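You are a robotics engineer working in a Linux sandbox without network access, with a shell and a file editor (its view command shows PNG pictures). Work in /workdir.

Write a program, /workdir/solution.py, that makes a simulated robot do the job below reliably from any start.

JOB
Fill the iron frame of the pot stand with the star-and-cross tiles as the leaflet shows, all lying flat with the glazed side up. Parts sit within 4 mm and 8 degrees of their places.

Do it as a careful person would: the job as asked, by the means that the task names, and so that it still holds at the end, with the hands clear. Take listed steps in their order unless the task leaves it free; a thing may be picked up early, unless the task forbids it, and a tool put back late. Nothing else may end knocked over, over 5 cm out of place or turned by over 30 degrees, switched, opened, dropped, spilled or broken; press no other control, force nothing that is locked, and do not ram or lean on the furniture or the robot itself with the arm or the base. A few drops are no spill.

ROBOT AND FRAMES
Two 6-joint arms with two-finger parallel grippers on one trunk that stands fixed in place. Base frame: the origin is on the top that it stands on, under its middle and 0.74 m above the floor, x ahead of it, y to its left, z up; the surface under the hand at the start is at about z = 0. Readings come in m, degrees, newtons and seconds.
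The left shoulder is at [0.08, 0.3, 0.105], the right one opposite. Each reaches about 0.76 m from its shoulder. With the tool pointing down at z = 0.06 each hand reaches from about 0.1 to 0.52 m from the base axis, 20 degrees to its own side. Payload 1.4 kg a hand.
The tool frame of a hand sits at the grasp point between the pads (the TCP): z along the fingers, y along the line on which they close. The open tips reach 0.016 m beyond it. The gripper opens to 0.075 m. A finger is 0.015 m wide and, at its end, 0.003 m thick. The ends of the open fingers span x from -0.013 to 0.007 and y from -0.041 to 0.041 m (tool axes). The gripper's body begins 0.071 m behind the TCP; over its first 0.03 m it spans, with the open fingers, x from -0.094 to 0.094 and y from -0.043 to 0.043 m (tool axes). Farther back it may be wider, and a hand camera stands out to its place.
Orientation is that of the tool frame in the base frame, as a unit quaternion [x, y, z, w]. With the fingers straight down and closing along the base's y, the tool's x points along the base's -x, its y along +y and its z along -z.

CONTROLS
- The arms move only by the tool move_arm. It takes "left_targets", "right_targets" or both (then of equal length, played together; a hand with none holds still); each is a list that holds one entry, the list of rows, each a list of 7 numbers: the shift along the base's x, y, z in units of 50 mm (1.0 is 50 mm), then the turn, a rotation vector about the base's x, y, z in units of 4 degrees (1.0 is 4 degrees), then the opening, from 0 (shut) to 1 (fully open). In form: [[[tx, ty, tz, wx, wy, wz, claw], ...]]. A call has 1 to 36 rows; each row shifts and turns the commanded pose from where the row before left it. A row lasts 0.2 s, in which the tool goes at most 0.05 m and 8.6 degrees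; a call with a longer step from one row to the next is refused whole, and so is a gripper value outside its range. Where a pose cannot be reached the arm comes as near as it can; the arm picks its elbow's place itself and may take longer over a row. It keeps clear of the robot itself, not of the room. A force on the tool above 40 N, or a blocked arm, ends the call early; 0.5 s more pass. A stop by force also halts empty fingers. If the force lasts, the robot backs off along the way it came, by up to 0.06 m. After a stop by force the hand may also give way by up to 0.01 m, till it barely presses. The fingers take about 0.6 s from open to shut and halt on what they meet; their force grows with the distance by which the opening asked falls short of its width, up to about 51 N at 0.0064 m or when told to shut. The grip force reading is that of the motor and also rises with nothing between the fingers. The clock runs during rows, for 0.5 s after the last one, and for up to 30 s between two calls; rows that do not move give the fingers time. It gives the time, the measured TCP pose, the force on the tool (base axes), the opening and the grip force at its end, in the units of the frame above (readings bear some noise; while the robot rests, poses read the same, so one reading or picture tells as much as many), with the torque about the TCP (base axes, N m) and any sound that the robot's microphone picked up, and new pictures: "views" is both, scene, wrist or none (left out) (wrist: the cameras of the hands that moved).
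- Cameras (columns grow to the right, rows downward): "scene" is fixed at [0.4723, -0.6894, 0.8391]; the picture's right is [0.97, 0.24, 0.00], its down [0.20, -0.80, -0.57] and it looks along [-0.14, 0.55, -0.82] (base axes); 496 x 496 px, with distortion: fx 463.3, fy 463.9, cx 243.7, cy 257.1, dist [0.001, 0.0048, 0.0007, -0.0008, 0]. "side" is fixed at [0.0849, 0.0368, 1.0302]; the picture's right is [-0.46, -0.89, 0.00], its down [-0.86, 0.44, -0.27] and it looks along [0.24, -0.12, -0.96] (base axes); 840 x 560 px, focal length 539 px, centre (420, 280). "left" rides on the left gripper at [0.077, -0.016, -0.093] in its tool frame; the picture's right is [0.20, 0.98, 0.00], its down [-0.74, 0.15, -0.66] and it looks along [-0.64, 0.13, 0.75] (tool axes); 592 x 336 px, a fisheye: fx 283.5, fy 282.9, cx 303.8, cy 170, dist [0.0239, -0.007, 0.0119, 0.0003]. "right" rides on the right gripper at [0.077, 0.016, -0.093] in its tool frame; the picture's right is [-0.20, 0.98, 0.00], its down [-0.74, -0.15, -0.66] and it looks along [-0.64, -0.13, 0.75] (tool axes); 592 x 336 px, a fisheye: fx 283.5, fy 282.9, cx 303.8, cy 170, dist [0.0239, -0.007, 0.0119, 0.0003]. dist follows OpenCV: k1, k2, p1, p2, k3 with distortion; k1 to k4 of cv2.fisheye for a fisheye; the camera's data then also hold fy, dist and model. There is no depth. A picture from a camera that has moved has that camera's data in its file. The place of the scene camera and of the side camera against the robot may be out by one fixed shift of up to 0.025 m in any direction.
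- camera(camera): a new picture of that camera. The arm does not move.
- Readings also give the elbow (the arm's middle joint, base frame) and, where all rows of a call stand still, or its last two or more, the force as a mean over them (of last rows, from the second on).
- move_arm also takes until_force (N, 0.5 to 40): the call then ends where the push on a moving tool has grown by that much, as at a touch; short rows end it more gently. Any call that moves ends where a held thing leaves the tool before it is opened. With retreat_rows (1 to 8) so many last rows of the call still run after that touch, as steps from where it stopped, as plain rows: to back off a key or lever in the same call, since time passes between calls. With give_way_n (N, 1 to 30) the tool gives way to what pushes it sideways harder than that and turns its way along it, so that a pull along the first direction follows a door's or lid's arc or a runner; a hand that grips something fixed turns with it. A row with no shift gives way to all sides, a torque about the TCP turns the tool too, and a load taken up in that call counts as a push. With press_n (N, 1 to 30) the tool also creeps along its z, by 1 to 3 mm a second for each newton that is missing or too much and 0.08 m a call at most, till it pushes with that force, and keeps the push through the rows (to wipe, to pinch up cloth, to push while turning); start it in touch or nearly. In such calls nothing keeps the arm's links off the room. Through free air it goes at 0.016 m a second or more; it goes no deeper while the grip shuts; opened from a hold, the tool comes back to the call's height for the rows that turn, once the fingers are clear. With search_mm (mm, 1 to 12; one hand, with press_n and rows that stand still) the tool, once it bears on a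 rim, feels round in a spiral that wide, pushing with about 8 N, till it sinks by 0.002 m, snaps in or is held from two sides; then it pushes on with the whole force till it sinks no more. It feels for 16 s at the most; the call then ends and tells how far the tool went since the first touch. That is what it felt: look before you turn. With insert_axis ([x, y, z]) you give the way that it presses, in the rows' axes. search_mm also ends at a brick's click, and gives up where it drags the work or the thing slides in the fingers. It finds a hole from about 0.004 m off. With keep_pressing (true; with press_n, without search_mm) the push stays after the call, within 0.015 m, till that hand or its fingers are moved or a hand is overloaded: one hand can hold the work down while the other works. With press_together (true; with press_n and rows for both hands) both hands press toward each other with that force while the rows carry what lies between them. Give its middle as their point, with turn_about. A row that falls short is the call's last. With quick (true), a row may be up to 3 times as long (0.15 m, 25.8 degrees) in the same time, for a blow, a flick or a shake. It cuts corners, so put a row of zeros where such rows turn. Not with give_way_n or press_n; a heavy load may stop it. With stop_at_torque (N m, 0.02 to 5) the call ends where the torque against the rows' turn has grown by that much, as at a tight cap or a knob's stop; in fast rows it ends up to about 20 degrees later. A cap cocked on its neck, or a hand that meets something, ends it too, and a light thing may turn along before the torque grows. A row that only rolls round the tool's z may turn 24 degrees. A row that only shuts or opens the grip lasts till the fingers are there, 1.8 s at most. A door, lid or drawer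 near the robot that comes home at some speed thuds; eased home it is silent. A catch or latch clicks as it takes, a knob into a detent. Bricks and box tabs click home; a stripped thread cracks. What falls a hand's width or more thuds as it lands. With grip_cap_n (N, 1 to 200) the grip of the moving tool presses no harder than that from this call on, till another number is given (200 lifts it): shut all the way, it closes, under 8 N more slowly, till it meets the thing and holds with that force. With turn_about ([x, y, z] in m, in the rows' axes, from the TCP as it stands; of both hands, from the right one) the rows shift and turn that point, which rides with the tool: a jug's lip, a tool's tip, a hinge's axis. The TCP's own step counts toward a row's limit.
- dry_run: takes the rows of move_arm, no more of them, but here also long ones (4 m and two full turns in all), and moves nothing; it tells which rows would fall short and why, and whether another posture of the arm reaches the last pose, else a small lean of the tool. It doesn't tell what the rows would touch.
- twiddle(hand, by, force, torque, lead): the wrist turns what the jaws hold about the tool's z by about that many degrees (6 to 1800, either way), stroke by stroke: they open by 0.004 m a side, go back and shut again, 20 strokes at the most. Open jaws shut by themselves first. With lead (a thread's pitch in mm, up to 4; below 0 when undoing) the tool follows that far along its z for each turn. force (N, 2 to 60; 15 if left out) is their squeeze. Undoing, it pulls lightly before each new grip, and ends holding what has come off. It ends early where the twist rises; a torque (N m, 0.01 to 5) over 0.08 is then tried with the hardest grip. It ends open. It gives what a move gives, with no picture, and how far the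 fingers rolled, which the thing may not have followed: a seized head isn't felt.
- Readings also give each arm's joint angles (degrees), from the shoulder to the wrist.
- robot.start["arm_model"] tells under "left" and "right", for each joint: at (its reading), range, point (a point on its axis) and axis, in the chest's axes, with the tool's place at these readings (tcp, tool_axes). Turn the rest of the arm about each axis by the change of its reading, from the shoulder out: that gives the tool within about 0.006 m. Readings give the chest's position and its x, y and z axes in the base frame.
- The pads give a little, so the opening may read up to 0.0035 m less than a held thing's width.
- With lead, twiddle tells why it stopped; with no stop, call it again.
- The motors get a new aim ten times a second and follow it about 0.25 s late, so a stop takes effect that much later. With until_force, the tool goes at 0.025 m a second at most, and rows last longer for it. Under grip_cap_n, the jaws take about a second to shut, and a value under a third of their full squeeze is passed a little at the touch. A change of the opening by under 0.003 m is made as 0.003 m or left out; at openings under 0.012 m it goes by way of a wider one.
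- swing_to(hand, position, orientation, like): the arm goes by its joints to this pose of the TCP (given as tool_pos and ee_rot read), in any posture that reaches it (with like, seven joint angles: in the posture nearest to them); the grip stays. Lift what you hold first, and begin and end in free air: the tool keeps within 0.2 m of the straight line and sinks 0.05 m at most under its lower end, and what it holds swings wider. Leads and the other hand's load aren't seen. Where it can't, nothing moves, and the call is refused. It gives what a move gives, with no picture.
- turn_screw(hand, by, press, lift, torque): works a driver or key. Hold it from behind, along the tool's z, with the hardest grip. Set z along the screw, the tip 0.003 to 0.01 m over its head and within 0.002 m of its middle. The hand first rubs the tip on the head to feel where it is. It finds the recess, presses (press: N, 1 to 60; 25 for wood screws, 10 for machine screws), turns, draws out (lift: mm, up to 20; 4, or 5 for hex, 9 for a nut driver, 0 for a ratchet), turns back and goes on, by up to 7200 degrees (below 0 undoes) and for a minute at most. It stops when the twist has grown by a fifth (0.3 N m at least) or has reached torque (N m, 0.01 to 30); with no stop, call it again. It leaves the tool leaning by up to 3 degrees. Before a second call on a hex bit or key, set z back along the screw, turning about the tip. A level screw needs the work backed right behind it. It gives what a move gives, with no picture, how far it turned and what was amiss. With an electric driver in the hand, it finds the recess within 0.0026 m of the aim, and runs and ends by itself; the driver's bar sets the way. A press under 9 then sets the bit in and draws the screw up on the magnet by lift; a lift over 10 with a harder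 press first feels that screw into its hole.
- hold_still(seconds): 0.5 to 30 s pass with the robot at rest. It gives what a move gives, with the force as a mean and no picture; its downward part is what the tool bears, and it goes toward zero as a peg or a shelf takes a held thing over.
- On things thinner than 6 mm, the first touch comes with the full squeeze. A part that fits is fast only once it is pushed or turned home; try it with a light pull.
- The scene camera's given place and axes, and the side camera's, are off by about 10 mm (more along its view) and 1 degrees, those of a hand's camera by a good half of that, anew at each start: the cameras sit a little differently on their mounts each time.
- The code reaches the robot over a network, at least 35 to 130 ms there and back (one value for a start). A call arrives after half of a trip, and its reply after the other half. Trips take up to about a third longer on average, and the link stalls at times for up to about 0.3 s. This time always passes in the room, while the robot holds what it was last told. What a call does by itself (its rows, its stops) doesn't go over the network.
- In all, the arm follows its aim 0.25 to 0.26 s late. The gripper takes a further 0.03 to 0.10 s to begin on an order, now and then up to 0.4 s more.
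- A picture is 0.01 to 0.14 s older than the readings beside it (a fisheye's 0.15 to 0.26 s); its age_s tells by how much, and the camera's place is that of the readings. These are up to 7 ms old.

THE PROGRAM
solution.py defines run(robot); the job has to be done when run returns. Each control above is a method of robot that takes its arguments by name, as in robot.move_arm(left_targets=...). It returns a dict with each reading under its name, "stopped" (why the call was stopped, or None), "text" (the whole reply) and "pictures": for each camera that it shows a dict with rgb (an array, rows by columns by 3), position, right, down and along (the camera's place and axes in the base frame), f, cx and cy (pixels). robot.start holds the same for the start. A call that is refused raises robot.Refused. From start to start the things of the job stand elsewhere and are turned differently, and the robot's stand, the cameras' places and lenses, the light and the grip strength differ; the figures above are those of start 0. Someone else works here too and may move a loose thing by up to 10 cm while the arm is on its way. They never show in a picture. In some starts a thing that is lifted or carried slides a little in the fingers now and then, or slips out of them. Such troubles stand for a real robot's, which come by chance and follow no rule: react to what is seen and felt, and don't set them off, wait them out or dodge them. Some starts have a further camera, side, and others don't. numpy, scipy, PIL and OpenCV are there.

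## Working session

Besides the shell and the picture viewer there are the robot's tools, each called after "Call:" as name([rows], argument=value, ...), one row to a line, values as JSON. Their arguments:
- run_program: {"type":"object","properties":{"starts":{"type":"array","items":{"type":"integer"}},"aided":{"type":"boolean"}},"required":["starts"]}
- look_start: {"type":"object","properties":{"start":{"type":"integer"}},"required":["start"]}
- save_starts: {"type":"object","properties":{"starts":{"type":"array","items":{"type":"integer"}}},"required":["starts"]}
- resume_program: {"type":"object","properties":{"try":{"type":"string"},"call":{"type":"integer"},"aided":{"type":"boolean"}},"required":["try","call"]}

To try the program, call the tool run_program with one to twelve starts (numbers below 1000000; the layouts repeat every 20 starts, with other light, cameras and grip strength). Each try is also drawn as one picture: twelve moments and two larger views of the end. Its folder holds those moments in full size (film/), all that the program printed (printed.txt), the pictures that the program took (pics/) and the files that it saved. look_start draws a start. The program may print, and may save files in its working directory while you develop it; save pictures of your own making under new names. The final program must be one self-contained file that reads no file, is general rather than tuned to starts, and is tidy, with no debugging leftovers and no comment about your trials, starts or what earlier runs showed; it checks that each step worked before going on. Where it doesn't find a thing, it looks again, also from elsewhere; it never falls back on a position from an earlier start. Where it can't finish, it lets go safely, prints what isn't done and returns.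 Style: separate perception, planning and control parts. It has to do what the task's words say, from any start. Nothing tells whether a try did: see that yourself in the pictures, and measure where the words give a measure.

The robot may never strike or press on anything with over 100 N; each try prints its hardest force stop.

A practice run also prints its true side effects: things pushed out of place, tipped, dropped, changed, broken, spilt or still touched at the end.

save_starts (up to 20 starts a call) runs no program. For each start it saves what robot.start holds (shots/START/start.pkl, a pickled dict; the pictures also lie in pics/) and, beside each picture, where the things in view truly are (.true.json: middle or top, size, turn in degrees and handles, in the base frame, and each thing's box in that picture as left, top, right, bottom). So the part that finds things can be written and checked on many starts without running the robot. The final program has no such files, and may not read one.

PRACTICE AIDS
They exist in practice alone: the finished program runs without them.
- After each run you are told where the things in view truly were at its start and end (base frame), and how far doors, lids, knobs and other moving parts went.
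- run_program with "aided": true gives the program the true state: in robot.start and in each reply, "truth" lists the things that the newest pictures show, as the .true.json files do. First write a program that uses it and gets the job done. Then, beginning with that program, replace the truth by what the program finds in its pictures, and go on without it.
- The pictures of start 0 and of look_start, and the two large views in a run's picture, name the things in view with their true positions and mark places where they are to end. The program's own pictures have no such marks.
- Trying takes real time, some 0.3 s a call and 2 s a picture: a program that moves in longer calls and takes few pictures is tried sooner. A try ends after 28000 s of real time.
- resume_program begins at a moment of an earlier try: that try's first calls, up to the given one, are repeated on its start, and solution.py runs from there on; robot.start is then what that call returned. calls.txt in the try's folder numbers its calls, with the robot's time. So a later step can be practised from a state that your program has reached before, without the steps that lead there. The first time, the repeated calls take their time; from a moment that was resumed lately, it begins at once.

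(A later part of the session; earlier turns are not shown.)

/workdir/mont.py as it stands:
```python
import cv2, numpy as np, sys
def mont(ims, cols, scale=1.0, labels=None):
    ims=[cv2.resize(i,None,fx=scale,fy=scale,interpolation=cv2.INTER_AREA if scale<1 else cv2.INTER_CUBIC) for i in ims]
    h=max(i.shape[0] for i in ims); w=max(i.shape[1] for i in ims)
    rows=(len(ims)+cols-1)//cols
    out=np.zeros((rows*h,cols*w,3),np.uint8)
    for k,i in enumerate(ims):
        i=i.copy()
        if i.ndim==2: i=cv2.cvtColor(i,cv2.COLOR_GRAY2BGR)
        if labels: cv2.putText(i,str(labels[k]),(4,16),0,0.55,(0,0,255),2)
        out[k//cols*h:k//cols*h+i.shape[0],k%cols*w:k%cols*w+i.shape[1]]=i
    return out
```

View /workdir/v/hands.png

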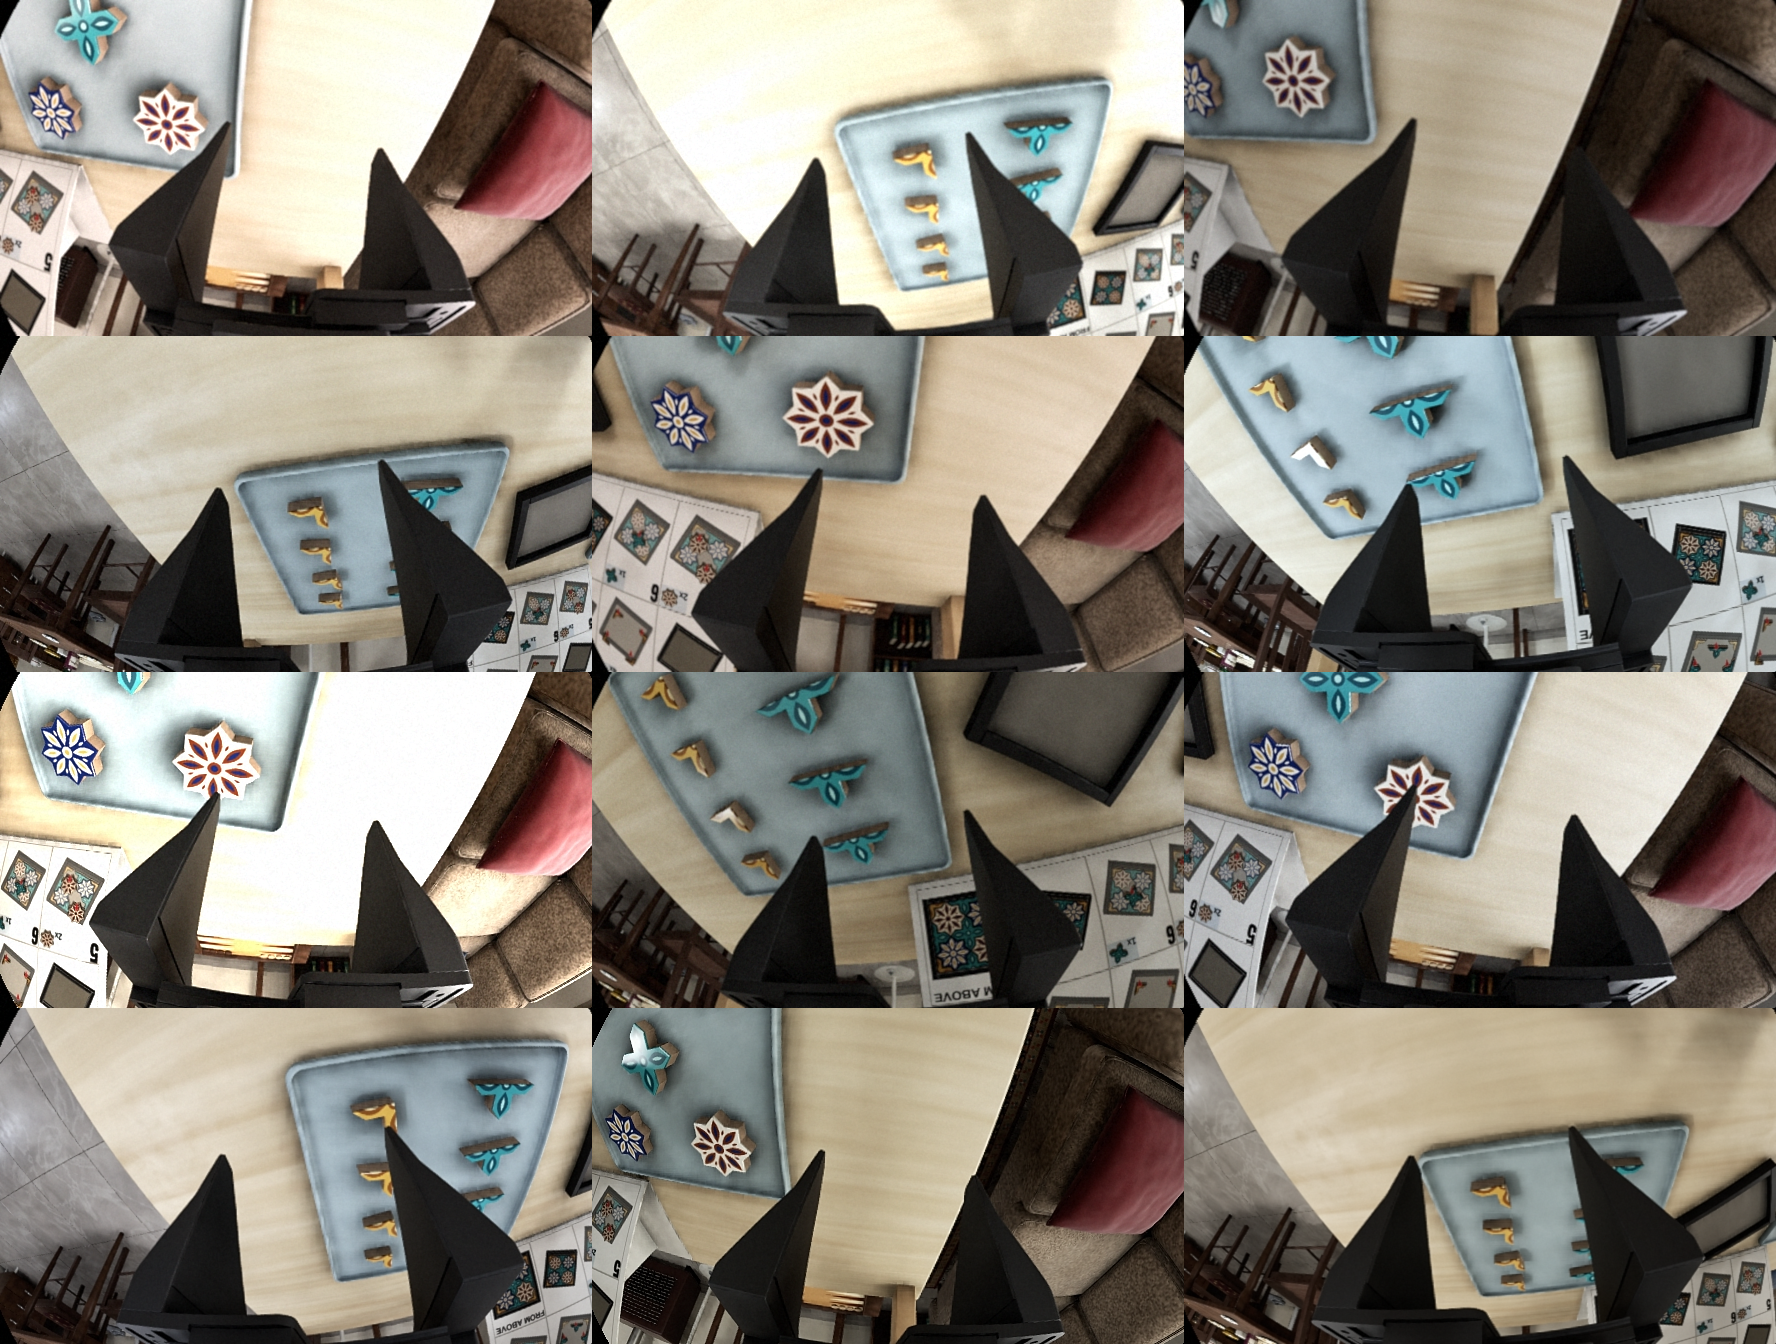

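View /workdir/v/z1.png

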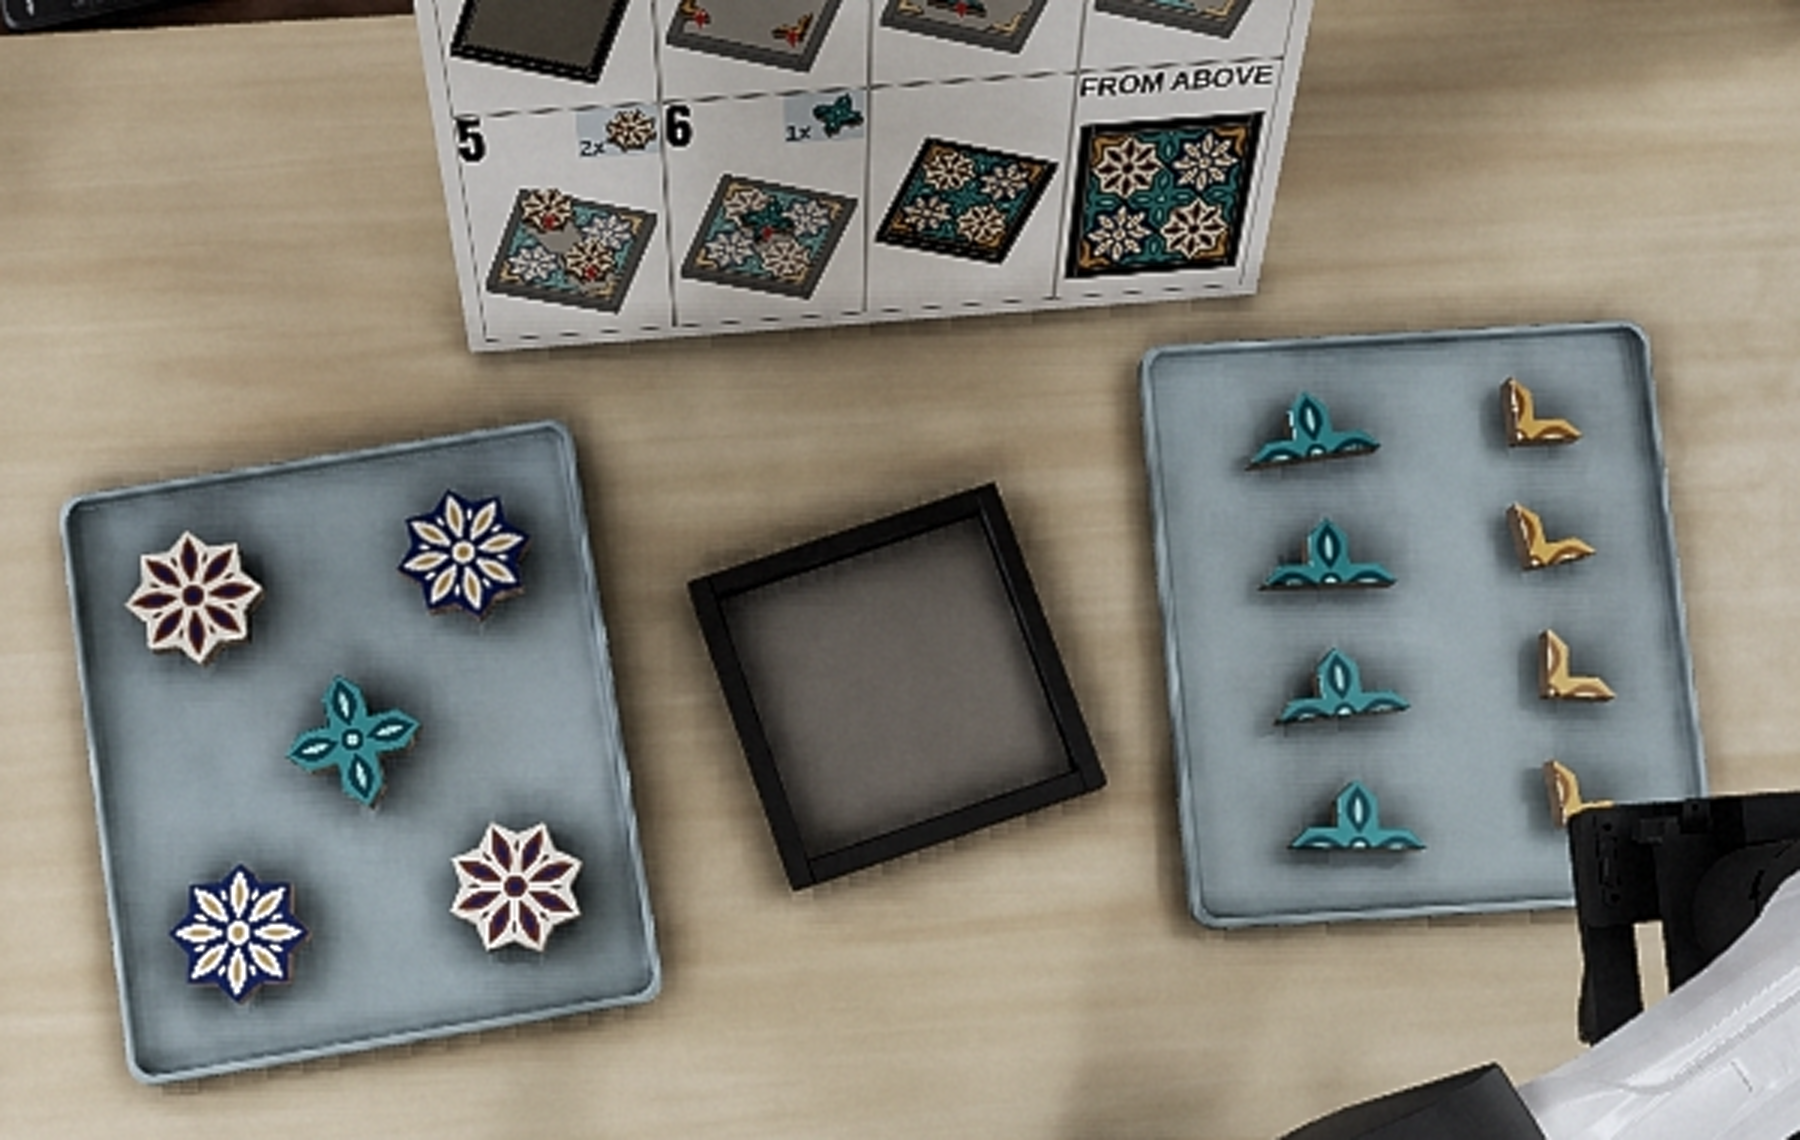

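```bash
cd /workdir; mkdir -p exp; cat > exp/base.py <<'E'
import numpy as np, pickle, time
from scipy.spatial.transform import Rotation as Rot
LOG=[]
DOWN=np.diag([-1.,1,-1])
def Rz(d): return Rot.from_euler('z',d,degrees=True).as_matrix()
class Arm:
    def __init__(s,robot,side):
        s.r=robot; s.side=side; s.last=robot.start
        s.p,s.R=s.pose(); s.g=1.0
    def pose(s):
        return np.array(s.last[s.side+'_tool_pos']),Rot.from_quat(s.last[s.side+'_ee_rot']).as_matrix()
    def go(s,p=None,R=None,g=None,views='none',tag='',step=0.02,rstep=6,hold=0,**kw):
        p=s.p if p is None else np.array(p,float); R=s.R if R is None else R; g=s.g if g is None else g
        d=p-s.p; w=Rot.from_matrix(R@s.R.T).as_rotvec(degrees=True)
        n=int(min(36-hold,max(1,np.ceil(np.linalg.norm(d)/step),np.ceil(np.linalg.norm(w)/rstep))))
        rows=[[*(d/n/0.05),*(w/n/4),g]]*n+[[0,0,0,0,0,0,g]]*hold
        rows=[[float(x) for x in r] for r in rows]
        s.last=s.r.move_arm(**{s.side+'_targets':[rows]},views=views,**kw)
        s.p,s.R,s.g=p,R,g
        LOG.append(dict(tag=tag,side=s.side,p=p.copy(),R=R.copy(),g=g,rep=s.last))
        return s.last
    def shot(s,tag='',cam=None):
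        r=s.r.camera(camera=cam or s.side)
        LOG.append(dict(tag=tag,side=s.side,p=s.p.copy(),R=s.R.copy(),g=s.g,rep=r,cam=True))
        return r
def save(robot):
    pickle.dump((robot.start,LOG),open('log.pkl','wb'))
E
cat > exp/e1.py <<'E'
def run(robot):
    t0=time.time()
    a=Arm(robot,'right')
    try:
        r=a.go(tag='zero'); print(r['text']); print(list(r))
        a.go(tag='zero')
        a.go([0.3,-0.4,0.13],DOWN,tag='big'); a.go(tag='zero'); a.go(tag='zero')
        a.go([0.355,-0.223,0.09],DOWN,tag='big',views='wrist'); a.go(tag='zero')
        r=a.shot('cam'); print(r['text']); print(list(r))
        for ax in range(3):
            for sg in (1,-1,-1,1):
                for k in range(8):
                    d=np.zeros(3); d[ax]=sg*0.001
                    a.go(a.p+d,tag=f'step{ax}')
        for ax in range(3):
            for sg in (1,-1,-1,1):
                for k in range(5):
                    d=np.zeros(3); d[ax]=sg*0.5
                    a.go(R=Rot.from_rotvec(d,degrees=True).as_matrix()@a.R,tag=f'rot{ax}')
        print('t',time.time()-t0)
        a.go([0.22,-0.2,0.09],tag='big')
        for g in (1,0.75,0.5,0.25,0.0,1):
            a.go(g=g,hold=4,views='wrist',tag='grip')
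        for p in ([0.30,-0.223,0.05],[0.36,-0.223,0.05],[0.40,-0.223,0.05],[0.42,-0.223,0.10],[0.30,-0.024,0.05],[0.37,0.04,0.055],[0.44,-0.02,0.055],[0.37,-0.45,0.05],[0.37,-0.57,0.05]):
            a.go([a.p[0],a.p[1],0.09],tag='big'); a.go([p[0],p[1],0.09],tag='big')
            a.go(np.array(p)+[0,0,0.01],hold=2,views='wrist',tag='view')
        a.go(a.p+[0,0,0.06],views='both')
        print('t',time.time()-t0)
    finally:
        save(robot)
E
cat exp/base.py exp/e1.py > solution.py
```

```text
(no output)
```

Call:
run_program(starts=[1], aided=true)

```text
start 1: the program ran to its end; ended at 191 s after 199 calls; force stops 0; side effects: none; picture: runs/003_start1/film.png
truly, at the start (base frame, m): iron tile frame middle [0.355, -0.223, 0.009], turned -75.0 degrees; teal edge tile middle [0.273, -0.451, 0.014], turned -94.0 degrees; yellow corner tile middle [0.344, -0.574, 0.014], turned -96.0 degrees; cream star tile middle [0.42, 0.134, 0.014], turned -86.0 degrees; teal edge tile middle [0.342, -0.449, 0.014], turned -87.0 degrees; yellow corner tile middle [0.416, -0.57, 0.014], turned -81.0 degrees; yellow corner tile middle [0.482, -0.573, 0.014], turned -90.0 degrees; teal edge tile middle [0.411, -0.451, 0.014], turned -92.0 degrees; blue star tile middle [0.435, -0.005, 0.014], turned -79.0 degrees; blue star tile middle [0.245, 0.115, 0.014], turned -93.0 degrees; teal edge tile middle [0.48, -0.448, 0.014], turned -85.0 degrees; cream star tile middle [0.26, -0.024, 0.014], turned -72.0 degrees; yellow corner tile middle [0.279, -0.571, 0.014], turned -86.0 degrees; teal cross tile middle [0.34, 0.055, 0.014], turned -79.0 degrees; edge tile tray middle [0.375, -0.5, 0.007], turned -90.0 degrees; star tile tray middle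 [0.34, 0.055, 0.007], turned -84.0 degrees
truly, at the end (base frame, m): iron tile frame middle [0.355, -0.223, 0.009], turned -75.0 degrees; teal edge tile middle [0.273, -0.451, 0.014], turned -94.0 degrees; yellow corner tile middle [0.344, -0.574, 0.014], turned -96.0 degrees; cream star tile middle [0.42, 0.134, 0.014], turned -86.0 degrees; teal edge tile middle [0.342, -0.449, 0.014], turned -87.0 degrees; yellow corner tile middle [0.416, -0.57, 0.014], turned -81.0 degrees; yellow corner tile middle [0.482, -0.573, 0.014], turned -90.0 degrees; teal edge tile middle [0.411, -0.451, 0.014], turned -92.0 degrees; blue star tile middle [0.435, -0.005, 0.014], turned -79.0 degrees; blue star tile middle [0.245, 0.115, 0.014], turned -93.0 degrees; teal edge tile middle [0.48, -0.448, 0.014], turned -85.0 degrees; cream star tile middle [0.246, 0.026, 0.014], turned -68.0 degrees; yellow corner tile middle [0.279, -0.571, 0.014], turned -86.0 degrees; teal cross tile middle [0.34, 0.055, 0.014], turned -79.0 degrees; edge tile tray middle [0.375, -0.5, 0.007], turned -90.0 degrees; star tile tray middle [0.34, 0.055, 0.007], turned -84.0 degrees
time: 0.8
left_tool_pos: [0.3981, 0.2942, 0.1221]
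left_ee_rot: [-0.001, 1.0, -0.005, -0.001]
left_ft_force: [-0.3, 0.4, 0.6]
left_mean force: [-0.03, 0.06, -0.23]
left_ft_torque: [-0.01, 0.02, 0.01]
left_gripper_width: 0.0749
left_grip_force: 0.0
left_joint angles: [0.6, 24.8, 0.0, 75.0, 80.3, 89.4, 0.7]
left_elbow: [0.1907, 0.2991, 0.345]
right_tool_pos: [0.1582, -0.5383, 0.1261]
right_ee_rot: [0.004, 1.0, 0.004, -0.007]
right_ft_force: [0.3, -0.1, -0.7]
right_mean force: [-0.08, -0.19, -0.01]
right_ft_torque: [-0.01, -0.01, -0.06]
right_gripper_width: 0.0749
right_grip_force: 0.1
right_joint angles: [-58.9, 1.9, 0.0, 102.6, 76.2, 90.5, -58.5]
right_elbow: [0.075, -0.3251, 0.3691]
right joints allow a turn about the tool's z of: [190.0, -60.0]
chest position: [0.0, 0.0001, 0.105]
chest axes: [[1.0, 0.0, 0.0], [0.0, 1.0, 0.0], [0.0, 0.0, 1.0]]
['stopped', 'text', 'time', 'left_tool_pos', 'left_ee_rot', 'left_ft_force', 'left_mean force', 'left_ft_torque', 'left_gripper_width', 'left_grip_force', 'left_joint angles', 'left_elbow', 'right_tool_pos', 'right_ee_rot', 'right_ft_force', 'right_mean force', 'right_ft_torque', 'right_gripper_width', 'right_grip_force', 'right_joint angles', 'right_elbow', "right joints allow a turn about the tool's z of", 'chest position', 'chest axes', 'truth', 'pictures']
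taken
['stopped', 'text', 'taken', 'truth', 'pictures']
t 129.23916149139404
t 191.58304858207703
```

```bash
cd /workdir; ls runs/003_start1 runs/003_start1/pics | head -50; cat > an1.py <<'E'
import pickle,numpy as np,sys
from scipy.spatial.transform import Rotation as Rot
np.set_printoptions(precision=2,suppress=True,linewidth=200)
st,L=pickle.load(open('runs/003_start1/log.pkl','rb'))
for i,e in enumerate(L):
    r=e['rep']
    if e.get('cam'): continue
    p=np.array(r['right_tool_pos']); R=Rot.from_quat(r['right_ee_rot']).as_matrix()
    if i<42 or 72<i<90 or 104<i<115 or 144<i<156 or i>163: print(i,e['tag'],r['time'],(e['p']*1000).round(1),'err',(p-e['p'])*1000,Rot.from_matrix(R@e['R'].T).as_rotvec(degrees=True),np.delete(r['right_joint angles'],2),r['right_ft_force'],r['right_gripper_width'])
E
python3 an1.py
```

```text
runs/003_start1:
calls.txt
film
film.png
log.pkl
pics
printed.txt
solution.py

runs/003_start1/pics:
000_left.json
000_left.png
000_right.json
000_right.png
000_scene.json
000_scene.png
000_side.json
000_side.png
007_right.json
007_right.png
009_right.json
009_right.png
189_right.json
189_right.png
191_right.json
191_right.png
192_right.json
192_right.png
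193_right.json
193_right.png
194_right.json
194_right.png
195_right.json
195_right.png
199_right.json
199_right.png
202_right.json
202_right.png
206_right.json
206_right.png
209_right.json
209_right.png
213_right.json
213_right.png
216_right.json
216_right.png
219_right.json
219_right.png
223_right.json
223_right.png
0 zero 0.8 [ 158.3 -538.3  126.1] err [-0.1  0.   0. ] [0. 0. 0.] [-58.9   1.9 102.6  76.2  90.5 -58.5] [0.3, -0.1, -0.7] 0.0749
1 zero 1.6 [ 158.3 -538.3  126.1] err [-0.1  0.   0. ] [0. 0. 0.] [-58.9   1.9 102.6  76.2  90.5 -58.5] [-0.2, 0.6, -0.6] 0.0749
2 big 4.3 [ 300. -400.  130.] err [-3.4 -1.5 -1.2] [0.11 0.   1.03] [-19.8   5.6  97.8  76.5  89.9 -20.8] [-4.0, 0.3, -2.3] 0.0749
3 zero 5.1 [ 300. -400.  130.] err [-2.9 -0.5 -0.8] [ 0.   -0.11 -0.11] [-19.7   5.6  97.7  76.5  89.9 -19.7] [-4.5, 1.7, -2.5] 0.0749
4 zero 5.9 [ 300. -400.  130.] err [-2.9 -0.5 -0.7] [ 0.   -0.11 -0.11] [-19.7   5.6  97.7  76.5  89.9 -19.6] [-3.3, 0.2, -3.1] 0.0749
5 big 8.5 [ 355. -223.   90.] err [-7.7 -3.4  1.2] [0.34 0.92 0.8 ] [12.4 15.9 94.2 70.7 89.5 11.5] [-4.8, -1.0, -1.2] 0.0749
6 zero 9.3 [ 355. -223.   90.] err [-7.2 -2.6  1.2] [0.34 0.92 0.11] [12.4 16.  94.1 70.7 89.6 12.4] [-4.8, -1.4, -1.5] 0.0749
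8 step0 10.3 [ 356. -223.   90.] err [-7.2 -2.1  1.1] [0.34 0.92 0.  ] [12.4 16.2 93.9 70.7 89.6 12.4] [-4.9, -0.3, -0.9] 0.0749
9 step0 11.1 [ 357. -223.   90.] err [-7.2 -2.   1. ] [0.34 0.8  0.  ] [12.4 16.5 93.6 70.7 89.6 12.4] [-4.3, -2.0, -1.9] 0.0749
10 step0 11.9 [ 358. -223.   90.] err [-6.3 -1.5  1.2] [0.34 0.69 0.  ] [12.4 16.7 93.2 70.7 89.6 12.4] [-4.3, -1.4, -1.0] 0.0749
11 step0 12.7 [ 359. -223.   90.] err [-7.1 -1.5  1.2] [0.34 0.69 0.  ] [12.4 16.8 93.1 70.7 89.6 12.4] [-5.3, -1.6, -1.3] 0.0749
12 step0 13.5 [ 360. -223.   90.] err [-6.4 -1.2  0.9] [0.34 0.57 0.  ] [12.4 17.  92.8 70.7 89.6 12.4] [-5.1, -1.7, -1.3] 0.0749
13 step0 14.4 [ 361. -223.   90.] err [-5.6 -0.7  1.1] [0.34 0.57 0.  ] [12.4 17.3 92.3 70.8 89.6 12.4] [-4.1, -1.2, -1.1] 0.0749
14 step0 15.2 [ 362. -223.   90.] err [-5.9 -0.8  1.2] [0.34 0.57 0.  ] [12.4 17.5 92.1 70.8 89.6 12.4] [-5.0, -2.2, -2.5] 0.0749
15 step0 16.0 [ 363. -223.   90.] err [-5.6 -0.6  1. ] [0.34 0.57 0.  ] [12.4 17.7 91.9 70.8 89.6 12.4] [-5.6, -0.8, -2.2] 0.0749
16 step0 16.8 [ 362. -223.   90.] err [-4.5 -0.6  1. ] [0.34 0.46 0.  ] [12.4 17.7 91.9 70.8 89.6 12.4] [-4.6, -1.6, -1.4] 0.0749
17 step0 17.6 [ 361. -223.   90.] err [-3.5 -0.5  1. ] [0.34 0.46 0.  ] [12.4 17.7 91.8 70.8 89.6 12.4] [-3.7, -1.6, -1.0] 0.0749
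18 step0 18.4 [ 360. -223.   90.] err [-2.5 -0.3  1. ] [0.34 0.46 0.  ] [12.5 17.7 91.9 70.7 89.6 12.4] [-1.7, -1.6, -0.3] 0.0749
19 step0 19.2 [ 359. -223.   90.] err [-1.6 -0.2  1. ] [0.34 0.46 0.  ] [12.5 17.7 91.9 70.7 89.6 12.4] [-0.9, -1.6, 0.7] 0.0749
20 step0 20.1 [ 358. -223.   90.] err [-0.6 -0.3  0.9] [0.34 0.46 0.  ] [12.5 17.7 91.9 70.7 89.6 12.4] [0.9, 0.1, 0.1] 0.0749
21 step0 20.9 [ 357. -223.   90.] err [ 0.3 -0.2  0.9] [0.34 0.46 0.11] [12.5 17.7 92.  70.7 89.6 12.4] [2.8, 0.7, 0.4] 0.0749
22 step0 21.7 [ 356. -223.   90.] err [ 1.2 -0.2  0.8] [0.34 0.46 0.11] [12.5 17.6 92.  70.7 89.6 12.4] [3.4, 0.6, 2.5] 0.0749
23 step0 22.6 [ 355. -223.   90.] err [ 1.3 -0.3  0.1] [0.34 0.57 0.  ] [12.5 17.6 92.2 70.6 89.6 12.5] [3.5, 0.2, 1.1] 0.0749
24 step0 23.5 [ 354. -223.   90.] err [ 0.8 -0.5 -0.9] [0.23 0.8  0.  ] [12.5 17.6 92.5 70.6 89.6 12.5] [4.9, -0.4, 1.4] 0.0749
25 step0 24.3 [ 353. -223.   90.] err [ 0.8 -0.9 -2.1] [0.23 1.15 0.  ] [12.5 17.6 92.9 70.5 89.6 12.6] [5.0, 0.5, 1.2] 0.0749
26 step0 25.1 [ 352. -223.   90.] err [ 1.7 -0.8 -2.1] [0.23 1.15 0.  ] [12.5 17.6 92.9 70.5 89.6 12.6] [4.5, -0.1, 1.3] 0.0749
27 step0 25.9 [ 351. -223.   90.] err [ 1.  -0.9 -2.6] [0.23 1.15 0.  ] [12.6 17.3 93.3 70.4 89.6 12.6] [4.8, 1.2, 1.9] 0.0749
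28 step0 26.7 [ 350. -223.   90.] err [ 1.  -1.1 -2.4] [0.23 1.15 0.  ] [12.6 17.1 93.6 70.3 89.6 12.6] [5.1, 0.5, 1.6] 0.0749
29 step0 27.5 [ 349. -223.   90.] err [ 0.8 -1.  -2.7] [0.23 1.15 0.  ] [12.6 16.8 93.9 70.3 89.6 12.6] [4.0, 0.1, 1.0] 0.0749
30 step0 28.3 [ 348. -223.   90.] err [ 0.3 -1.1 -2.8] [0.11 1.15 0.  ] [12.6 16.6 94.3 70.2 89.6 12.7] [5.0, -0.2, 0.9] 0.0749
31 step0 29.2 [ 347. -223.   90.] err [ 1.3 -0.7 -2.4] [0.23 1.15 0.  ] [12.7 16.5 94.4 70.2 89.6 12.7] [4.3, 0.3, 0.8] 0.0749
32 step0 30.0 [ 348. -223.   90.] err [ 0.2 -0.7 -2.3] [0.23 1.15 0.  ] [12.7 16.5 94.4 70.2 89.6 12.7] [4.5, -0.3, 0.5] 0.0749
33 step0 30.8 [ 349. -223.   90.] err [-0.7 -0.6 -2.3] [0.23 1.15 0.  ] [12.7 16.5 94.4 70.2 89.6 12.7] [2.8, -1.1, 0.4] 0.0749
34 step0 31.6 [ 350. -223.   90.] err [-1.7 -0.6 -2.3] [0.23 1.15 0.  ] [12.7 16.5 94.3 70.2 89.6 12.7] [2.6, 0.4, 0.4] 0.0749
35 step0 32.4 [ 351. -223.   90.] err [-2.7 -0.6 -2.3] [0.23 1.15 0.  ] [12.7 16.5 94.3 70.2 89.6 12.7] [1.2, -0.2, -0.6] 0.0749
36 step0 33.2 [ 352. -223.   90.] err [-3.5 -0.6 -2.2] [0.23 1.15 0.  ] [12.7 16.5 94.3 70.2 89.6 12.7] [-0.5, -0.4, -0.7] 0.0749
37 step0 34.0 [ 353. -223.   90.] err [-4.4 -0.7 -2.2] [0.23 1.15 0.  ] [12.7 16.5 94.3 70.2 89.6 12.7] [-1.0, -0.8, -1.0] 0.0749
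38 step0 34.9 [ 354. -223.   90.] err [-5.3 -0.7 -2.1] [0.23 1.15 0.  ] [12.7 16.6 94.2 70.2 89.6 12.7] [-2.0, -0.8, -1.1] 0.0749
39 step0 35.7 [ 355. -223.   90.] err [-6.2 -0.9 -2. ] [ 0.23  1.15 -0.11] [12.7 16.6 94.2 70.2 89.6 12.7] [-2.7, -0.2, -1.8] 0.0749
40 step1 36.5 [ 355. -222.   90.] err [-6.2 -1.6 -2. ] [0.23 1.15 0.  ] [12.7 16.6 94.2 70.3 89.6 12.7] [-2.9, -1.1, -2.1] 0.0749
41 step1 37.3 [ 355. -221.   90.] err [-6.1 -2.4 -1.9] [0.23 1.03 0.  ] [12.8 16.6 94.1 70.3 89.6 12.8] [-3.1, -2.8, -1.5] 0.0749
73 step2 63.6 [ 355. -223.   92.] err [-2.6 -1.8 -1.6] [0.34 0.46 0.  ] [12.4 16.6 93.4 70.3 89.7 12.5] [-2.3, -1.7, -1.2] 0.0749
74 step2 64.4 [ 355. -223.   93.] err [-2.6 -1.8 -2.5] [0.34 0.46 0.  ] [12.4 16.7 93.4 70.3 89.7 12.5] [-3.4, -1.5, -0.6] 0.0749
75 step2 65.2 [ 355. -223.   94.] err [-2.1 -1.5 -3.4] [0.34 0.23 0.  ] [12.4 16.7 93.3 70.3 89.7 12.5] [-3.6, -1.5, -2.4] 0.0749
76 step2 66.0 [ 355. -223.   95.] err [-1.9 -1.4 -4.1] [0.34 0.23 0.  ] [12.5 16.7 93.2 70.4 89.7 12.5] [-2.8, -0.5, -1.8] 0.0749
77 step2 66.8 [ 355. -223.   96.] err [-2.1 -1.6 -3.9] [0.34 0.46 0.  ] [12.5 16.7 93.  70.6 89.7 12.5] [-3.5, -0.9, -1.7] 0.0749
78 step2 67.6 [ 355. -223.   97.] err [-1.3 -1.2 -3.4] [0.34 0.23 0.  ] [12.5 16.7 92.6 70.9 89.7 12.5] [-3.0, -1.9, -1.9] 0.0749
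79 step2 68.5 [ 355. -223.   98.] err [-1.7 -1.3 -4.2] [0.34 0.34 0.  ] [12.5 16.7 92.5 71.  89.7 12.5] [-2.1, -0.7, -1.8] 0.0749
80 step2 69.3 [ 355. -223.   97.] err [-1.8 -1.3 -3. ] [0.34 0.34 0.  ] [12.5 16.7 92.5 71.1 89.7 12.5] [-2.4, -1.9, -1.7] 0.0749
81 step2 70.1 [ 355. -223.   96.] err [-1.7 -1.2 -2.1] [0.34 0.34 0.  ] [12.5 16.7 92.5 71.  89.7 12.5] [-1.7, -1.7, -0.7] 0.0749
82 step2 70.9 [ 355. -223.   95.] err [-1.6 -1.1 -1.1] [0.34 0.34 0.  ] [12.5 16.7 92.5 71.  89.7 12.5] [-1.2, -1.2, -1.1] 0.0749
83 step2 71.7 [ 355. -223.   94.] err [-1.6 -1.  -0.1] [0.34 0.34 0.  ] [12.5 16.7 92.5 71.  89.7 12.5] [-1.5, -1.1, -0.3] 0.0749
84 step2 72.5 [ 355. -223.   93.] err [-1.5 -1.   0.9] [0.34 0.34 0.  ] [12.5 16.7 92.5 71.  89.7 12.5] [-0.3, -1.4, -0.2] 0.0749
85 step2 73.4 [ 355. -223.   92.] err [-1.5 -0.9  1.9] [0.34 0.23 0.  ] [12.5 16.7 92.5 71.  89.7 12.5] [-0.1, -1.2, -0.3] 0.0749
86 step2 74.2 [ 355. -223.   91.] err [-1.4 -0.8  2.8] [0.34 0.23 0.  ] [12.5 16.7 92.5 70.9 89.7 12.6] [0.3, -1.2, 1.5] 0.0749
87 step2 75.0 [ 355. -223.   90.] err [-0.4 -0.5  3.7] [0.34 0.   0.  ] [12.5 16.7 92.6 70.7 89.7 12.6] [1.3, 0.1, 1.2] 0.0749
88 step2 75.8 [ 355. -223.   89.] err [ 0.4 -0.5  4.4] [ 0.46 -0.23  0.  ] [12.6 16.7 92.6 70.5 89.7 12.6] [1.4, 0.1, 1.5] 0.0749
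89 step2 76.6 [ 355. -223.   88.] err [ 0.6 -0.5  5.2] [ 0.46 -0.23  0.  ] [12.6 16.7 92.7 70.4 89.7 12.6] [1.7, -0.4, 0.4] 0.0749
105 rot0 89.7 [ 355. -223.   90.] err [ 0.  -1.2 -1.8] [-0.54 -0.11 -0.23] [12.4 16.7 93.8 69.3 89.6 12.5] [-1.7, -0.9, -0.9] 0.0749
106 rot0 90.5 [ 355. -223.   90.] err [ 0.1 -1.2 -1.8] [-1.04 -0.11 -0.23] [12.4 16.7 93.8 69.3 89.5 12.5] [-0.6, 0.7, -0.3] 0.0749
107 rot0 91.3 [ 355. -223.   90.] err [ 0.  -0.6 -1.9] [-1.2  -0.11 -0.23] [12.3 16.7 93.8 69.3 89.2 12.5] [-0.8, 0.9, -1.6] 0.0749
108 rot0 92.2 [ 355. -223.   90.] err [ 0.1 -0.9 -1.8] [-1.12  0.   -0.23] [12.  16.7 93.8 69.3 88.7 12.2] [0.4, 0.4, -0.4] 0.0749
109 rot0 93.0 [ 355. -223.   90.] err [ 0.1 -0.7 -1.7] [-0.51  0.12 -0.23] [12.  16.7 93.8 69.3 88.5 12.2] [-0.8, 0.6, -1.4] 0.0749
110 rot0 93.8 [ 355. -223.   90.] err [ 0.  -0.6 -1.7] [-0.12  0.   -0.11] [12.  16.7 93.8 69.3 88.6 12.2] [-1.6, -0.1, -1.4] 0.0749
111 rot0 94.7 [ 355. -223.   90.] err [-0.1  0.1 -1.7] [0.26 0.   0.  ] [12.2 16.7 93.8 69.3 88.7 12.2] [0.6, 0.0, -1.9] 0.0749
112 rot0 95.5 [ 355. -223.   90.] err [-0.3  0.1 -1.6] [0.76 0.11 0.12] [12.3 16.7 93.7 69.4 88.8 12.2] [-2.1, -1.4, -1.7] 0.0749
113 rot0 96.3 [ 355. -223.   90.] err [-0.2 -0.8 -1.5] [ 0.8  -0.    0.11] [12.3 16.7 93.7 69.4 89.2 12.2] [-1.7, -1.2, -0.5] 0.0749
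114 rot0 97.1 [ 355. -223.   90.] err [-0.3 -0.6 -1.6] [ 0.73 -0.23  0.34] [12.6 16.7 93.7 69.4 89.8 12.3] [-1.5, -1.1, -0.1] 0.0749
145 rot2 122.5 [ 355. -223.   90.] err [-1.3 -0.9 -0.5] [-0.34 -0.46 -0.54] [12.9 16.3 93.9 69.5 90.4 12.5] [-4.1, -1.2, -3.4] 0.0749
146 rot2 123.3 [ 355. -223.   90.] err [-1.4 -1.1 -0.5] [-0.34 -0.46 -0.58] [13.  16.3 93.9 69.5 90.4 12.1] [-3.4, -0.9, -1.5] 0.0749
147 rot2 124.1 [ 355. -223.   90.] err [-1.3 -1.5 -0.2] [-0.34 -0.35 -0.51] [13.  16.3 93.9 69.5 90.4 11.5] [-3.3, -0.9, -2.0] 0.0749
148 rot2 125.0 [ 355. -223.   90.] err [-1.3 -1.8 -0.2] [-0.34 -0.35 -0.55] [13.  16.3 93.9 69.5 90.4 11. ] [-2.9, -0.6, -1.1] 0.0749
149 rot2 125.8 [ 355. -223.   90.] err [-1.3 -2.  -0.4] [-0.34 -0.35  0.06] [13.  16.4 93.8 69.6 90.4 10.9] [-4.5, -1.3, -2.0] 0.0749
150 rot2 126.6 [ 355. -223.   90.] err [-1.4 -2.3 -0.7] [-0.46 -0.24  0.33] [12.9 16.5 93.7 69.6 90.4 11. ] [-2.9, -2.2, -1.8] 0.0749
151 rot2 127.4 [ 355. -223.   90.] err [-1.3 -2.  -0.7] [-0.34 -0.35  0.6 ] [12.9 16.5 93.7 69.6 90.4 11.3] [-3.4, -0.6, -1.5] 0.0749
152 rot2 128.2 [ 355. -223.   90.] err [-1.3 -1.7 -0.8] [-0.23 -0.23  0.76] [12.9 16.5 93.7 69.6 90.4 11.6] [-2.7, -0.3, -1.8] 0.0749
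153 rot2 129.1 [ 355. -223.   90.] err [-1.2 -1.7 -0.7] [-0.34 -0.34  0.92] [12.8 16.5 93.7 69.6 90.4 11.9] [-3.8, -0.6, -1.2] 0.0749
154 rot2 129.9 [ 355. -223.   90.] err [-1.2 -1.3 -0.7] [-0.35 -0.34  0.96] [12.9 16.5 93.7 69.6 90.4 12.3] [-3.2, -1.0, -1.2] 0.0749
155 rot2 130.7 [ 355. -223.   90.] err [-1.1 -1.2 -0.6] [-0.35 -0.34  0.89] [12.8 16.5 93.7 69.6 90.4 12.9] [-2.1, -0.1, -0.6] 0.0749
164 big 139.2 [ 220. -200.   90.] err [ 7.1 -0.4  1.3] [ 0.11 -0.69  1.03] [ 25.6  -8.5 120.   67.8  90.2  24.6] [2.3, -0.3, 0.8] 0.0749
165 grip 140.8 [ 220. -200.   90.] err [6.1 0.2 1. ] [-0.   -0.57  0.23] [ 25.7  -8.6 120.2  67.9  90.2  25.5] [3.2, 1.0, 1.4] 0.0749
166 grip 142.7 [ 220. -200.   90.] err [4.9 0.5 0.5] [-0.   -0.46  0.34] [ 25.9  -8.7 120.4  67.8  90.3  25.7] [3.6, 0.5, 1.8] 0.0562
167 grip 144.5 [ 220. -200.   90.] err [4.7 0.4 0.5] [-0.11 -0.46  0.34] [ 25.9  -8.7 120.4  67.9  90.3  25.6] [3.7, 0.3, -0.5] 0.0382
168 grip 146.3 [ 220. -200.   90.] err [4.6 0.4 0.5] [-0.11 -0.46  0.34] [ 25.9  -8.7 120.4  67.9  90.3  25.7] [1.6, -0.5, 1.2] 0.0191
169 grip 148.1 [ 220. -200.   90.] err [4.5 0.7 0.4] [-0.11 -0.46 -0.  ] [ 26.   -8.7 120.5  67.9  90.3  26. ] [2.9, -0.2, 0.7] 0.0
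170 grip 150.2 [ 220. -200.   90.] err [4.2 0.5 0.4] [-0.11 -0.34 -0.  ] [ 26.   -8.7 120.5  67.9  90.3  26. ] [1.7, -0.5, 0.7] 0.0749
171 big 151.0 [ 220. -200.   90.] err [4.1 0.5 0.3] [-0.11 -0.34 -0.  ] [ 26.   -8.7 120.5  67.9  90.3  26. ] [1.9, 1.0, 1.1] 0.0749
172 big 152.7 [ 300. -223.   90.] err [-7.6 -0.4 -1.3] [-0.57  0.69 -0.46] [ 15.7   4.6 108.3  68.   90.4  16.1] [-4.8, -0.2, -0.6] 0.0749
173 view 154.1 [ 300. -223.   60.] err [0.7 0.9 5.7] [-0.23 -0.69 -0.  ] [ 15.5   6.1 111.7  61.6  90.4  15.6] [0.2, 0.6, 1.8] 0.0749
174 big 155.1 [ 300. -223.   90.] err [ 1.6  0.8 -8. ] [-0.34 -0.11 -0.  ] [ 15.4   6.  108.   65.9  90.4  15.5] [-0.7, 0.2, -1.5] 0.0749
175 big 156.3 [ 360. -223.   90.] err [-0.1  1.1 -1.3] [-0.23 -1.03 -0.23] [13.  17.1 92.9 69.  90.4 13.2] [-4.3, -0.1, -1.8] 0.0749
176 view 157.8 [ 360. -223.   60.] err [0.4 1.3 6. ] [-0.23 -0.69 -0.  ] [13.  18.3 96.6 64.4 90.4 13. ] [0.6, 0.8, 1.7] 0.0749
177 big 158.8 [ 360. -223.   90.] err [ 0.7  1.  -7.9] [-0.34 -0.23 -0.  ] [12.9 18.4 93.  68.6 90.4 12.9] [-1.7, 0.7, -2.2] 0.0749
178 big 160.0 [ 400. -223.   90.] err [-1.   1.2  0.4] [-0.23 -1.03 -0.11] [11.7 25.8 80.6 72.7 90.4 11.8] [-5.3, -0.5, -1.7] 0.0749
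179 view 161.4 [ 400. -223.   60.] err [0.4 1.6 8. ] [-0.23 -1.03 -0.  ] [11.7 26.6 84.4 68.1 90.4 11.7] [0.4, 1.9, 3.1] 0.0749
180 big 162.4 [ 400. -223.   90.] err [ 1.5  1.3 -5.2] [-0.34 -0.69 -0.  ] [11.7 26.7 80.5 72.2 90.4 11.6] [-3.2, 0.0, -1.7] 0.0749
181 big 163.2 [ 420. -223.   90.] err [0.2 1.  2. ] [-0.11 -1.38 -0.11] [11.1 30.4 73.2 75.  90.4 11.2] [-4.2, -0.6, -1.5] 0.0749
182 view 164.7 [ 420. -223.  110.] err [-2.   0.4  0.9] [-0.34 -0.57 -0.  ] [11.1 30.9 68.2 80.3 90.4 11.1] [-6.1, -0.4, -2.8] 0.0749
183 big 165.7 [ 420. -223.   90.] err [-2.4  0.5  9.7] [-0.34 -0.46 -0.  ] [11.1 30.8 71.1 77.7 90.4 11.1] [-1.0, 0.5, 0.9] 0.0749
184 big 168.7 [300. -24.  90.] err [-0.9 -5.3  2. ] [ 0.23 -0.34  1.15] [43.9 26.7 78.9 74.  90.1 42.7] [-4.7, -3.9, -1.7] 0.0749
185 view 170.1 [300. -24.  60.] err [ 1.5 -0.5  8. ] [ 0.46 -0.57  0.34] [44.  27.8 82.7 68.7 90.1 43.7] [-0.1, 0.1, 1.2] 0.0749
186 big 171.2 [300. -24.  90.] err [ 2.6 -0.1 -4.9] [ 0.34 -0.57  0.34] [44.  27.9 78.7 72.8 90.1 43.7] [-1.2, -3.1, -1.5] 0.0749
187 big 172.6 [370.  40.  90.] err [-14.7 -12.5   5.8] [ 1.72 -1.83  0.11] [44.  47.5 44.  86.1 90.1 43.9] [-4.3, -4.5, -2.2] 0.0749
188 view 174.0 [370.  40.  65.] err [-19.  -16.6   6.2] [ 0.34 -0.34  0.11] [44.  46.9 50.8 81.7 90.1 43.9] [1.3, 2.0, 2.1] 0.0749
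189 big 175.0 [370.  40.  90.] err [-16.1 -13.7   2.7] [ 1.15 -1.37  0.11] [44.  47.9 44.  86.4 90.1 43.9] [-5.7, -5.1, -2.2] 0.0749
190 big 176.2 [440. -20.  90.] err [-63.4  17.6   2.6] [ 0.46 -0.57 -0.46] [39.5 48.5 43.  87.8 90.1 40.1] [-5.6, -4.3, -1.6] 0.0749
191 view 177.6 [440. -20.  65.] err [-61.9  18.9   7.1] [ 0.57 -0.8  -0.23] [39.5 47.6 49.4 82.1 90.1 39.8] [0.5, 1.1, 1.1] 0.0749
192 big 178.8 [440. -20.  90.] err [-59.8  19.6   1.9] [ 1.03 -1.37 -0.23] [39.5 48.6 42.9 86.8 90.1 39.7] [-6.1, -3.8, -3.5] 0.0749
193 big 183.8 [ 370. -450.   90.] err [-67.   22.4  -1.7] [-0.34  0.34 -1.15] [-23.9  10.  102.2  68.1  90.4 -22.8] [-3.8, 1.3, -1.4] 0.0749
194 view 185.2 [ 370. -450.   60.] err [-60.   18.1   4.9] [-0.69 -0.69 -0.23] [-24.1  11.5 105.5  62.   90.3 -23.9] [0.9, -0.1, 1.6] 0.0749
195 big 186.2 [ 370. -450.   90.] err [-59.5  17.7  -9.1] [-0.46 -0.23 -0.23] [-24.1  11.5 101.9  66.2  90.3 -23.9] [-1.0, 1.0, -1.9] 0.0749
196 big 188.1 [ 370. -570.   90.] err [-61.9  19.9  -1.3] [-1.03 -0.69 -0.92] [-40.5  24.2  83.2  71.4  90.3 -39.6] [-3.4, 2.9, -1.9] 0.0749
197 view 189.5 [ 370. -570.   60.] err [-60.5  17.5   5.7] [-0.8  -0.57 -0.34] [-40.6  25.5  86.7  66.9  90.3 -40.4] [1.4, 0.8, 1.2] 0.0749
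198  190.7 [ 370. -570.  120.] err [-58.2  15.9  -8.8] [-0.8  -0.46 -0.23] [-40.6  25.6  76.2  77.4  90.3 -40.4] [-1.4, 2.4, -0.8] 0.0749
```

```bash
cd /workdir; python3 -c "
from mont import *
import pickle
st,L=pickle.load(open('runs/003_start1/log.pkl','rb'))
ims=[(i,e['rep']['pictures']['right']['rgb'][...,::-1]) for i,e in enumerate(L) if 'right' in e['rep']['pictures']]
print([i for i,_ in ims])
sel=[165,167,169,173,176,179,185,188,191,194,197,182]
d=dict(ims)
cv2.imwrite('v/a.png',mont([d[i] for i in sel],3,1.0,sel))
print(L[7]['rep']['pictures']['right'].keys(), L[7]['rep']['truth'][:1])
"
```

```text
[5, 7, 165, 166, 167, 168, 169, 170, 173, 176, 179, 182, 185, 188, 191, 194, 197, 198]
dict_keys(['position', 'right', 'down', 'along', 'f', 'cx', 'cy', 'fy', 'dist', 'model', 'age_s', 'rgb']) [{'name': 'iron tile frame', 'centre': [0.355, -0.223, 0.009], 'size': [0.169, 0.169, 0.018], 'yaw': -75.0, 'tilt': 0, 'foot_top_z': [0.0, 0.018]}]
```

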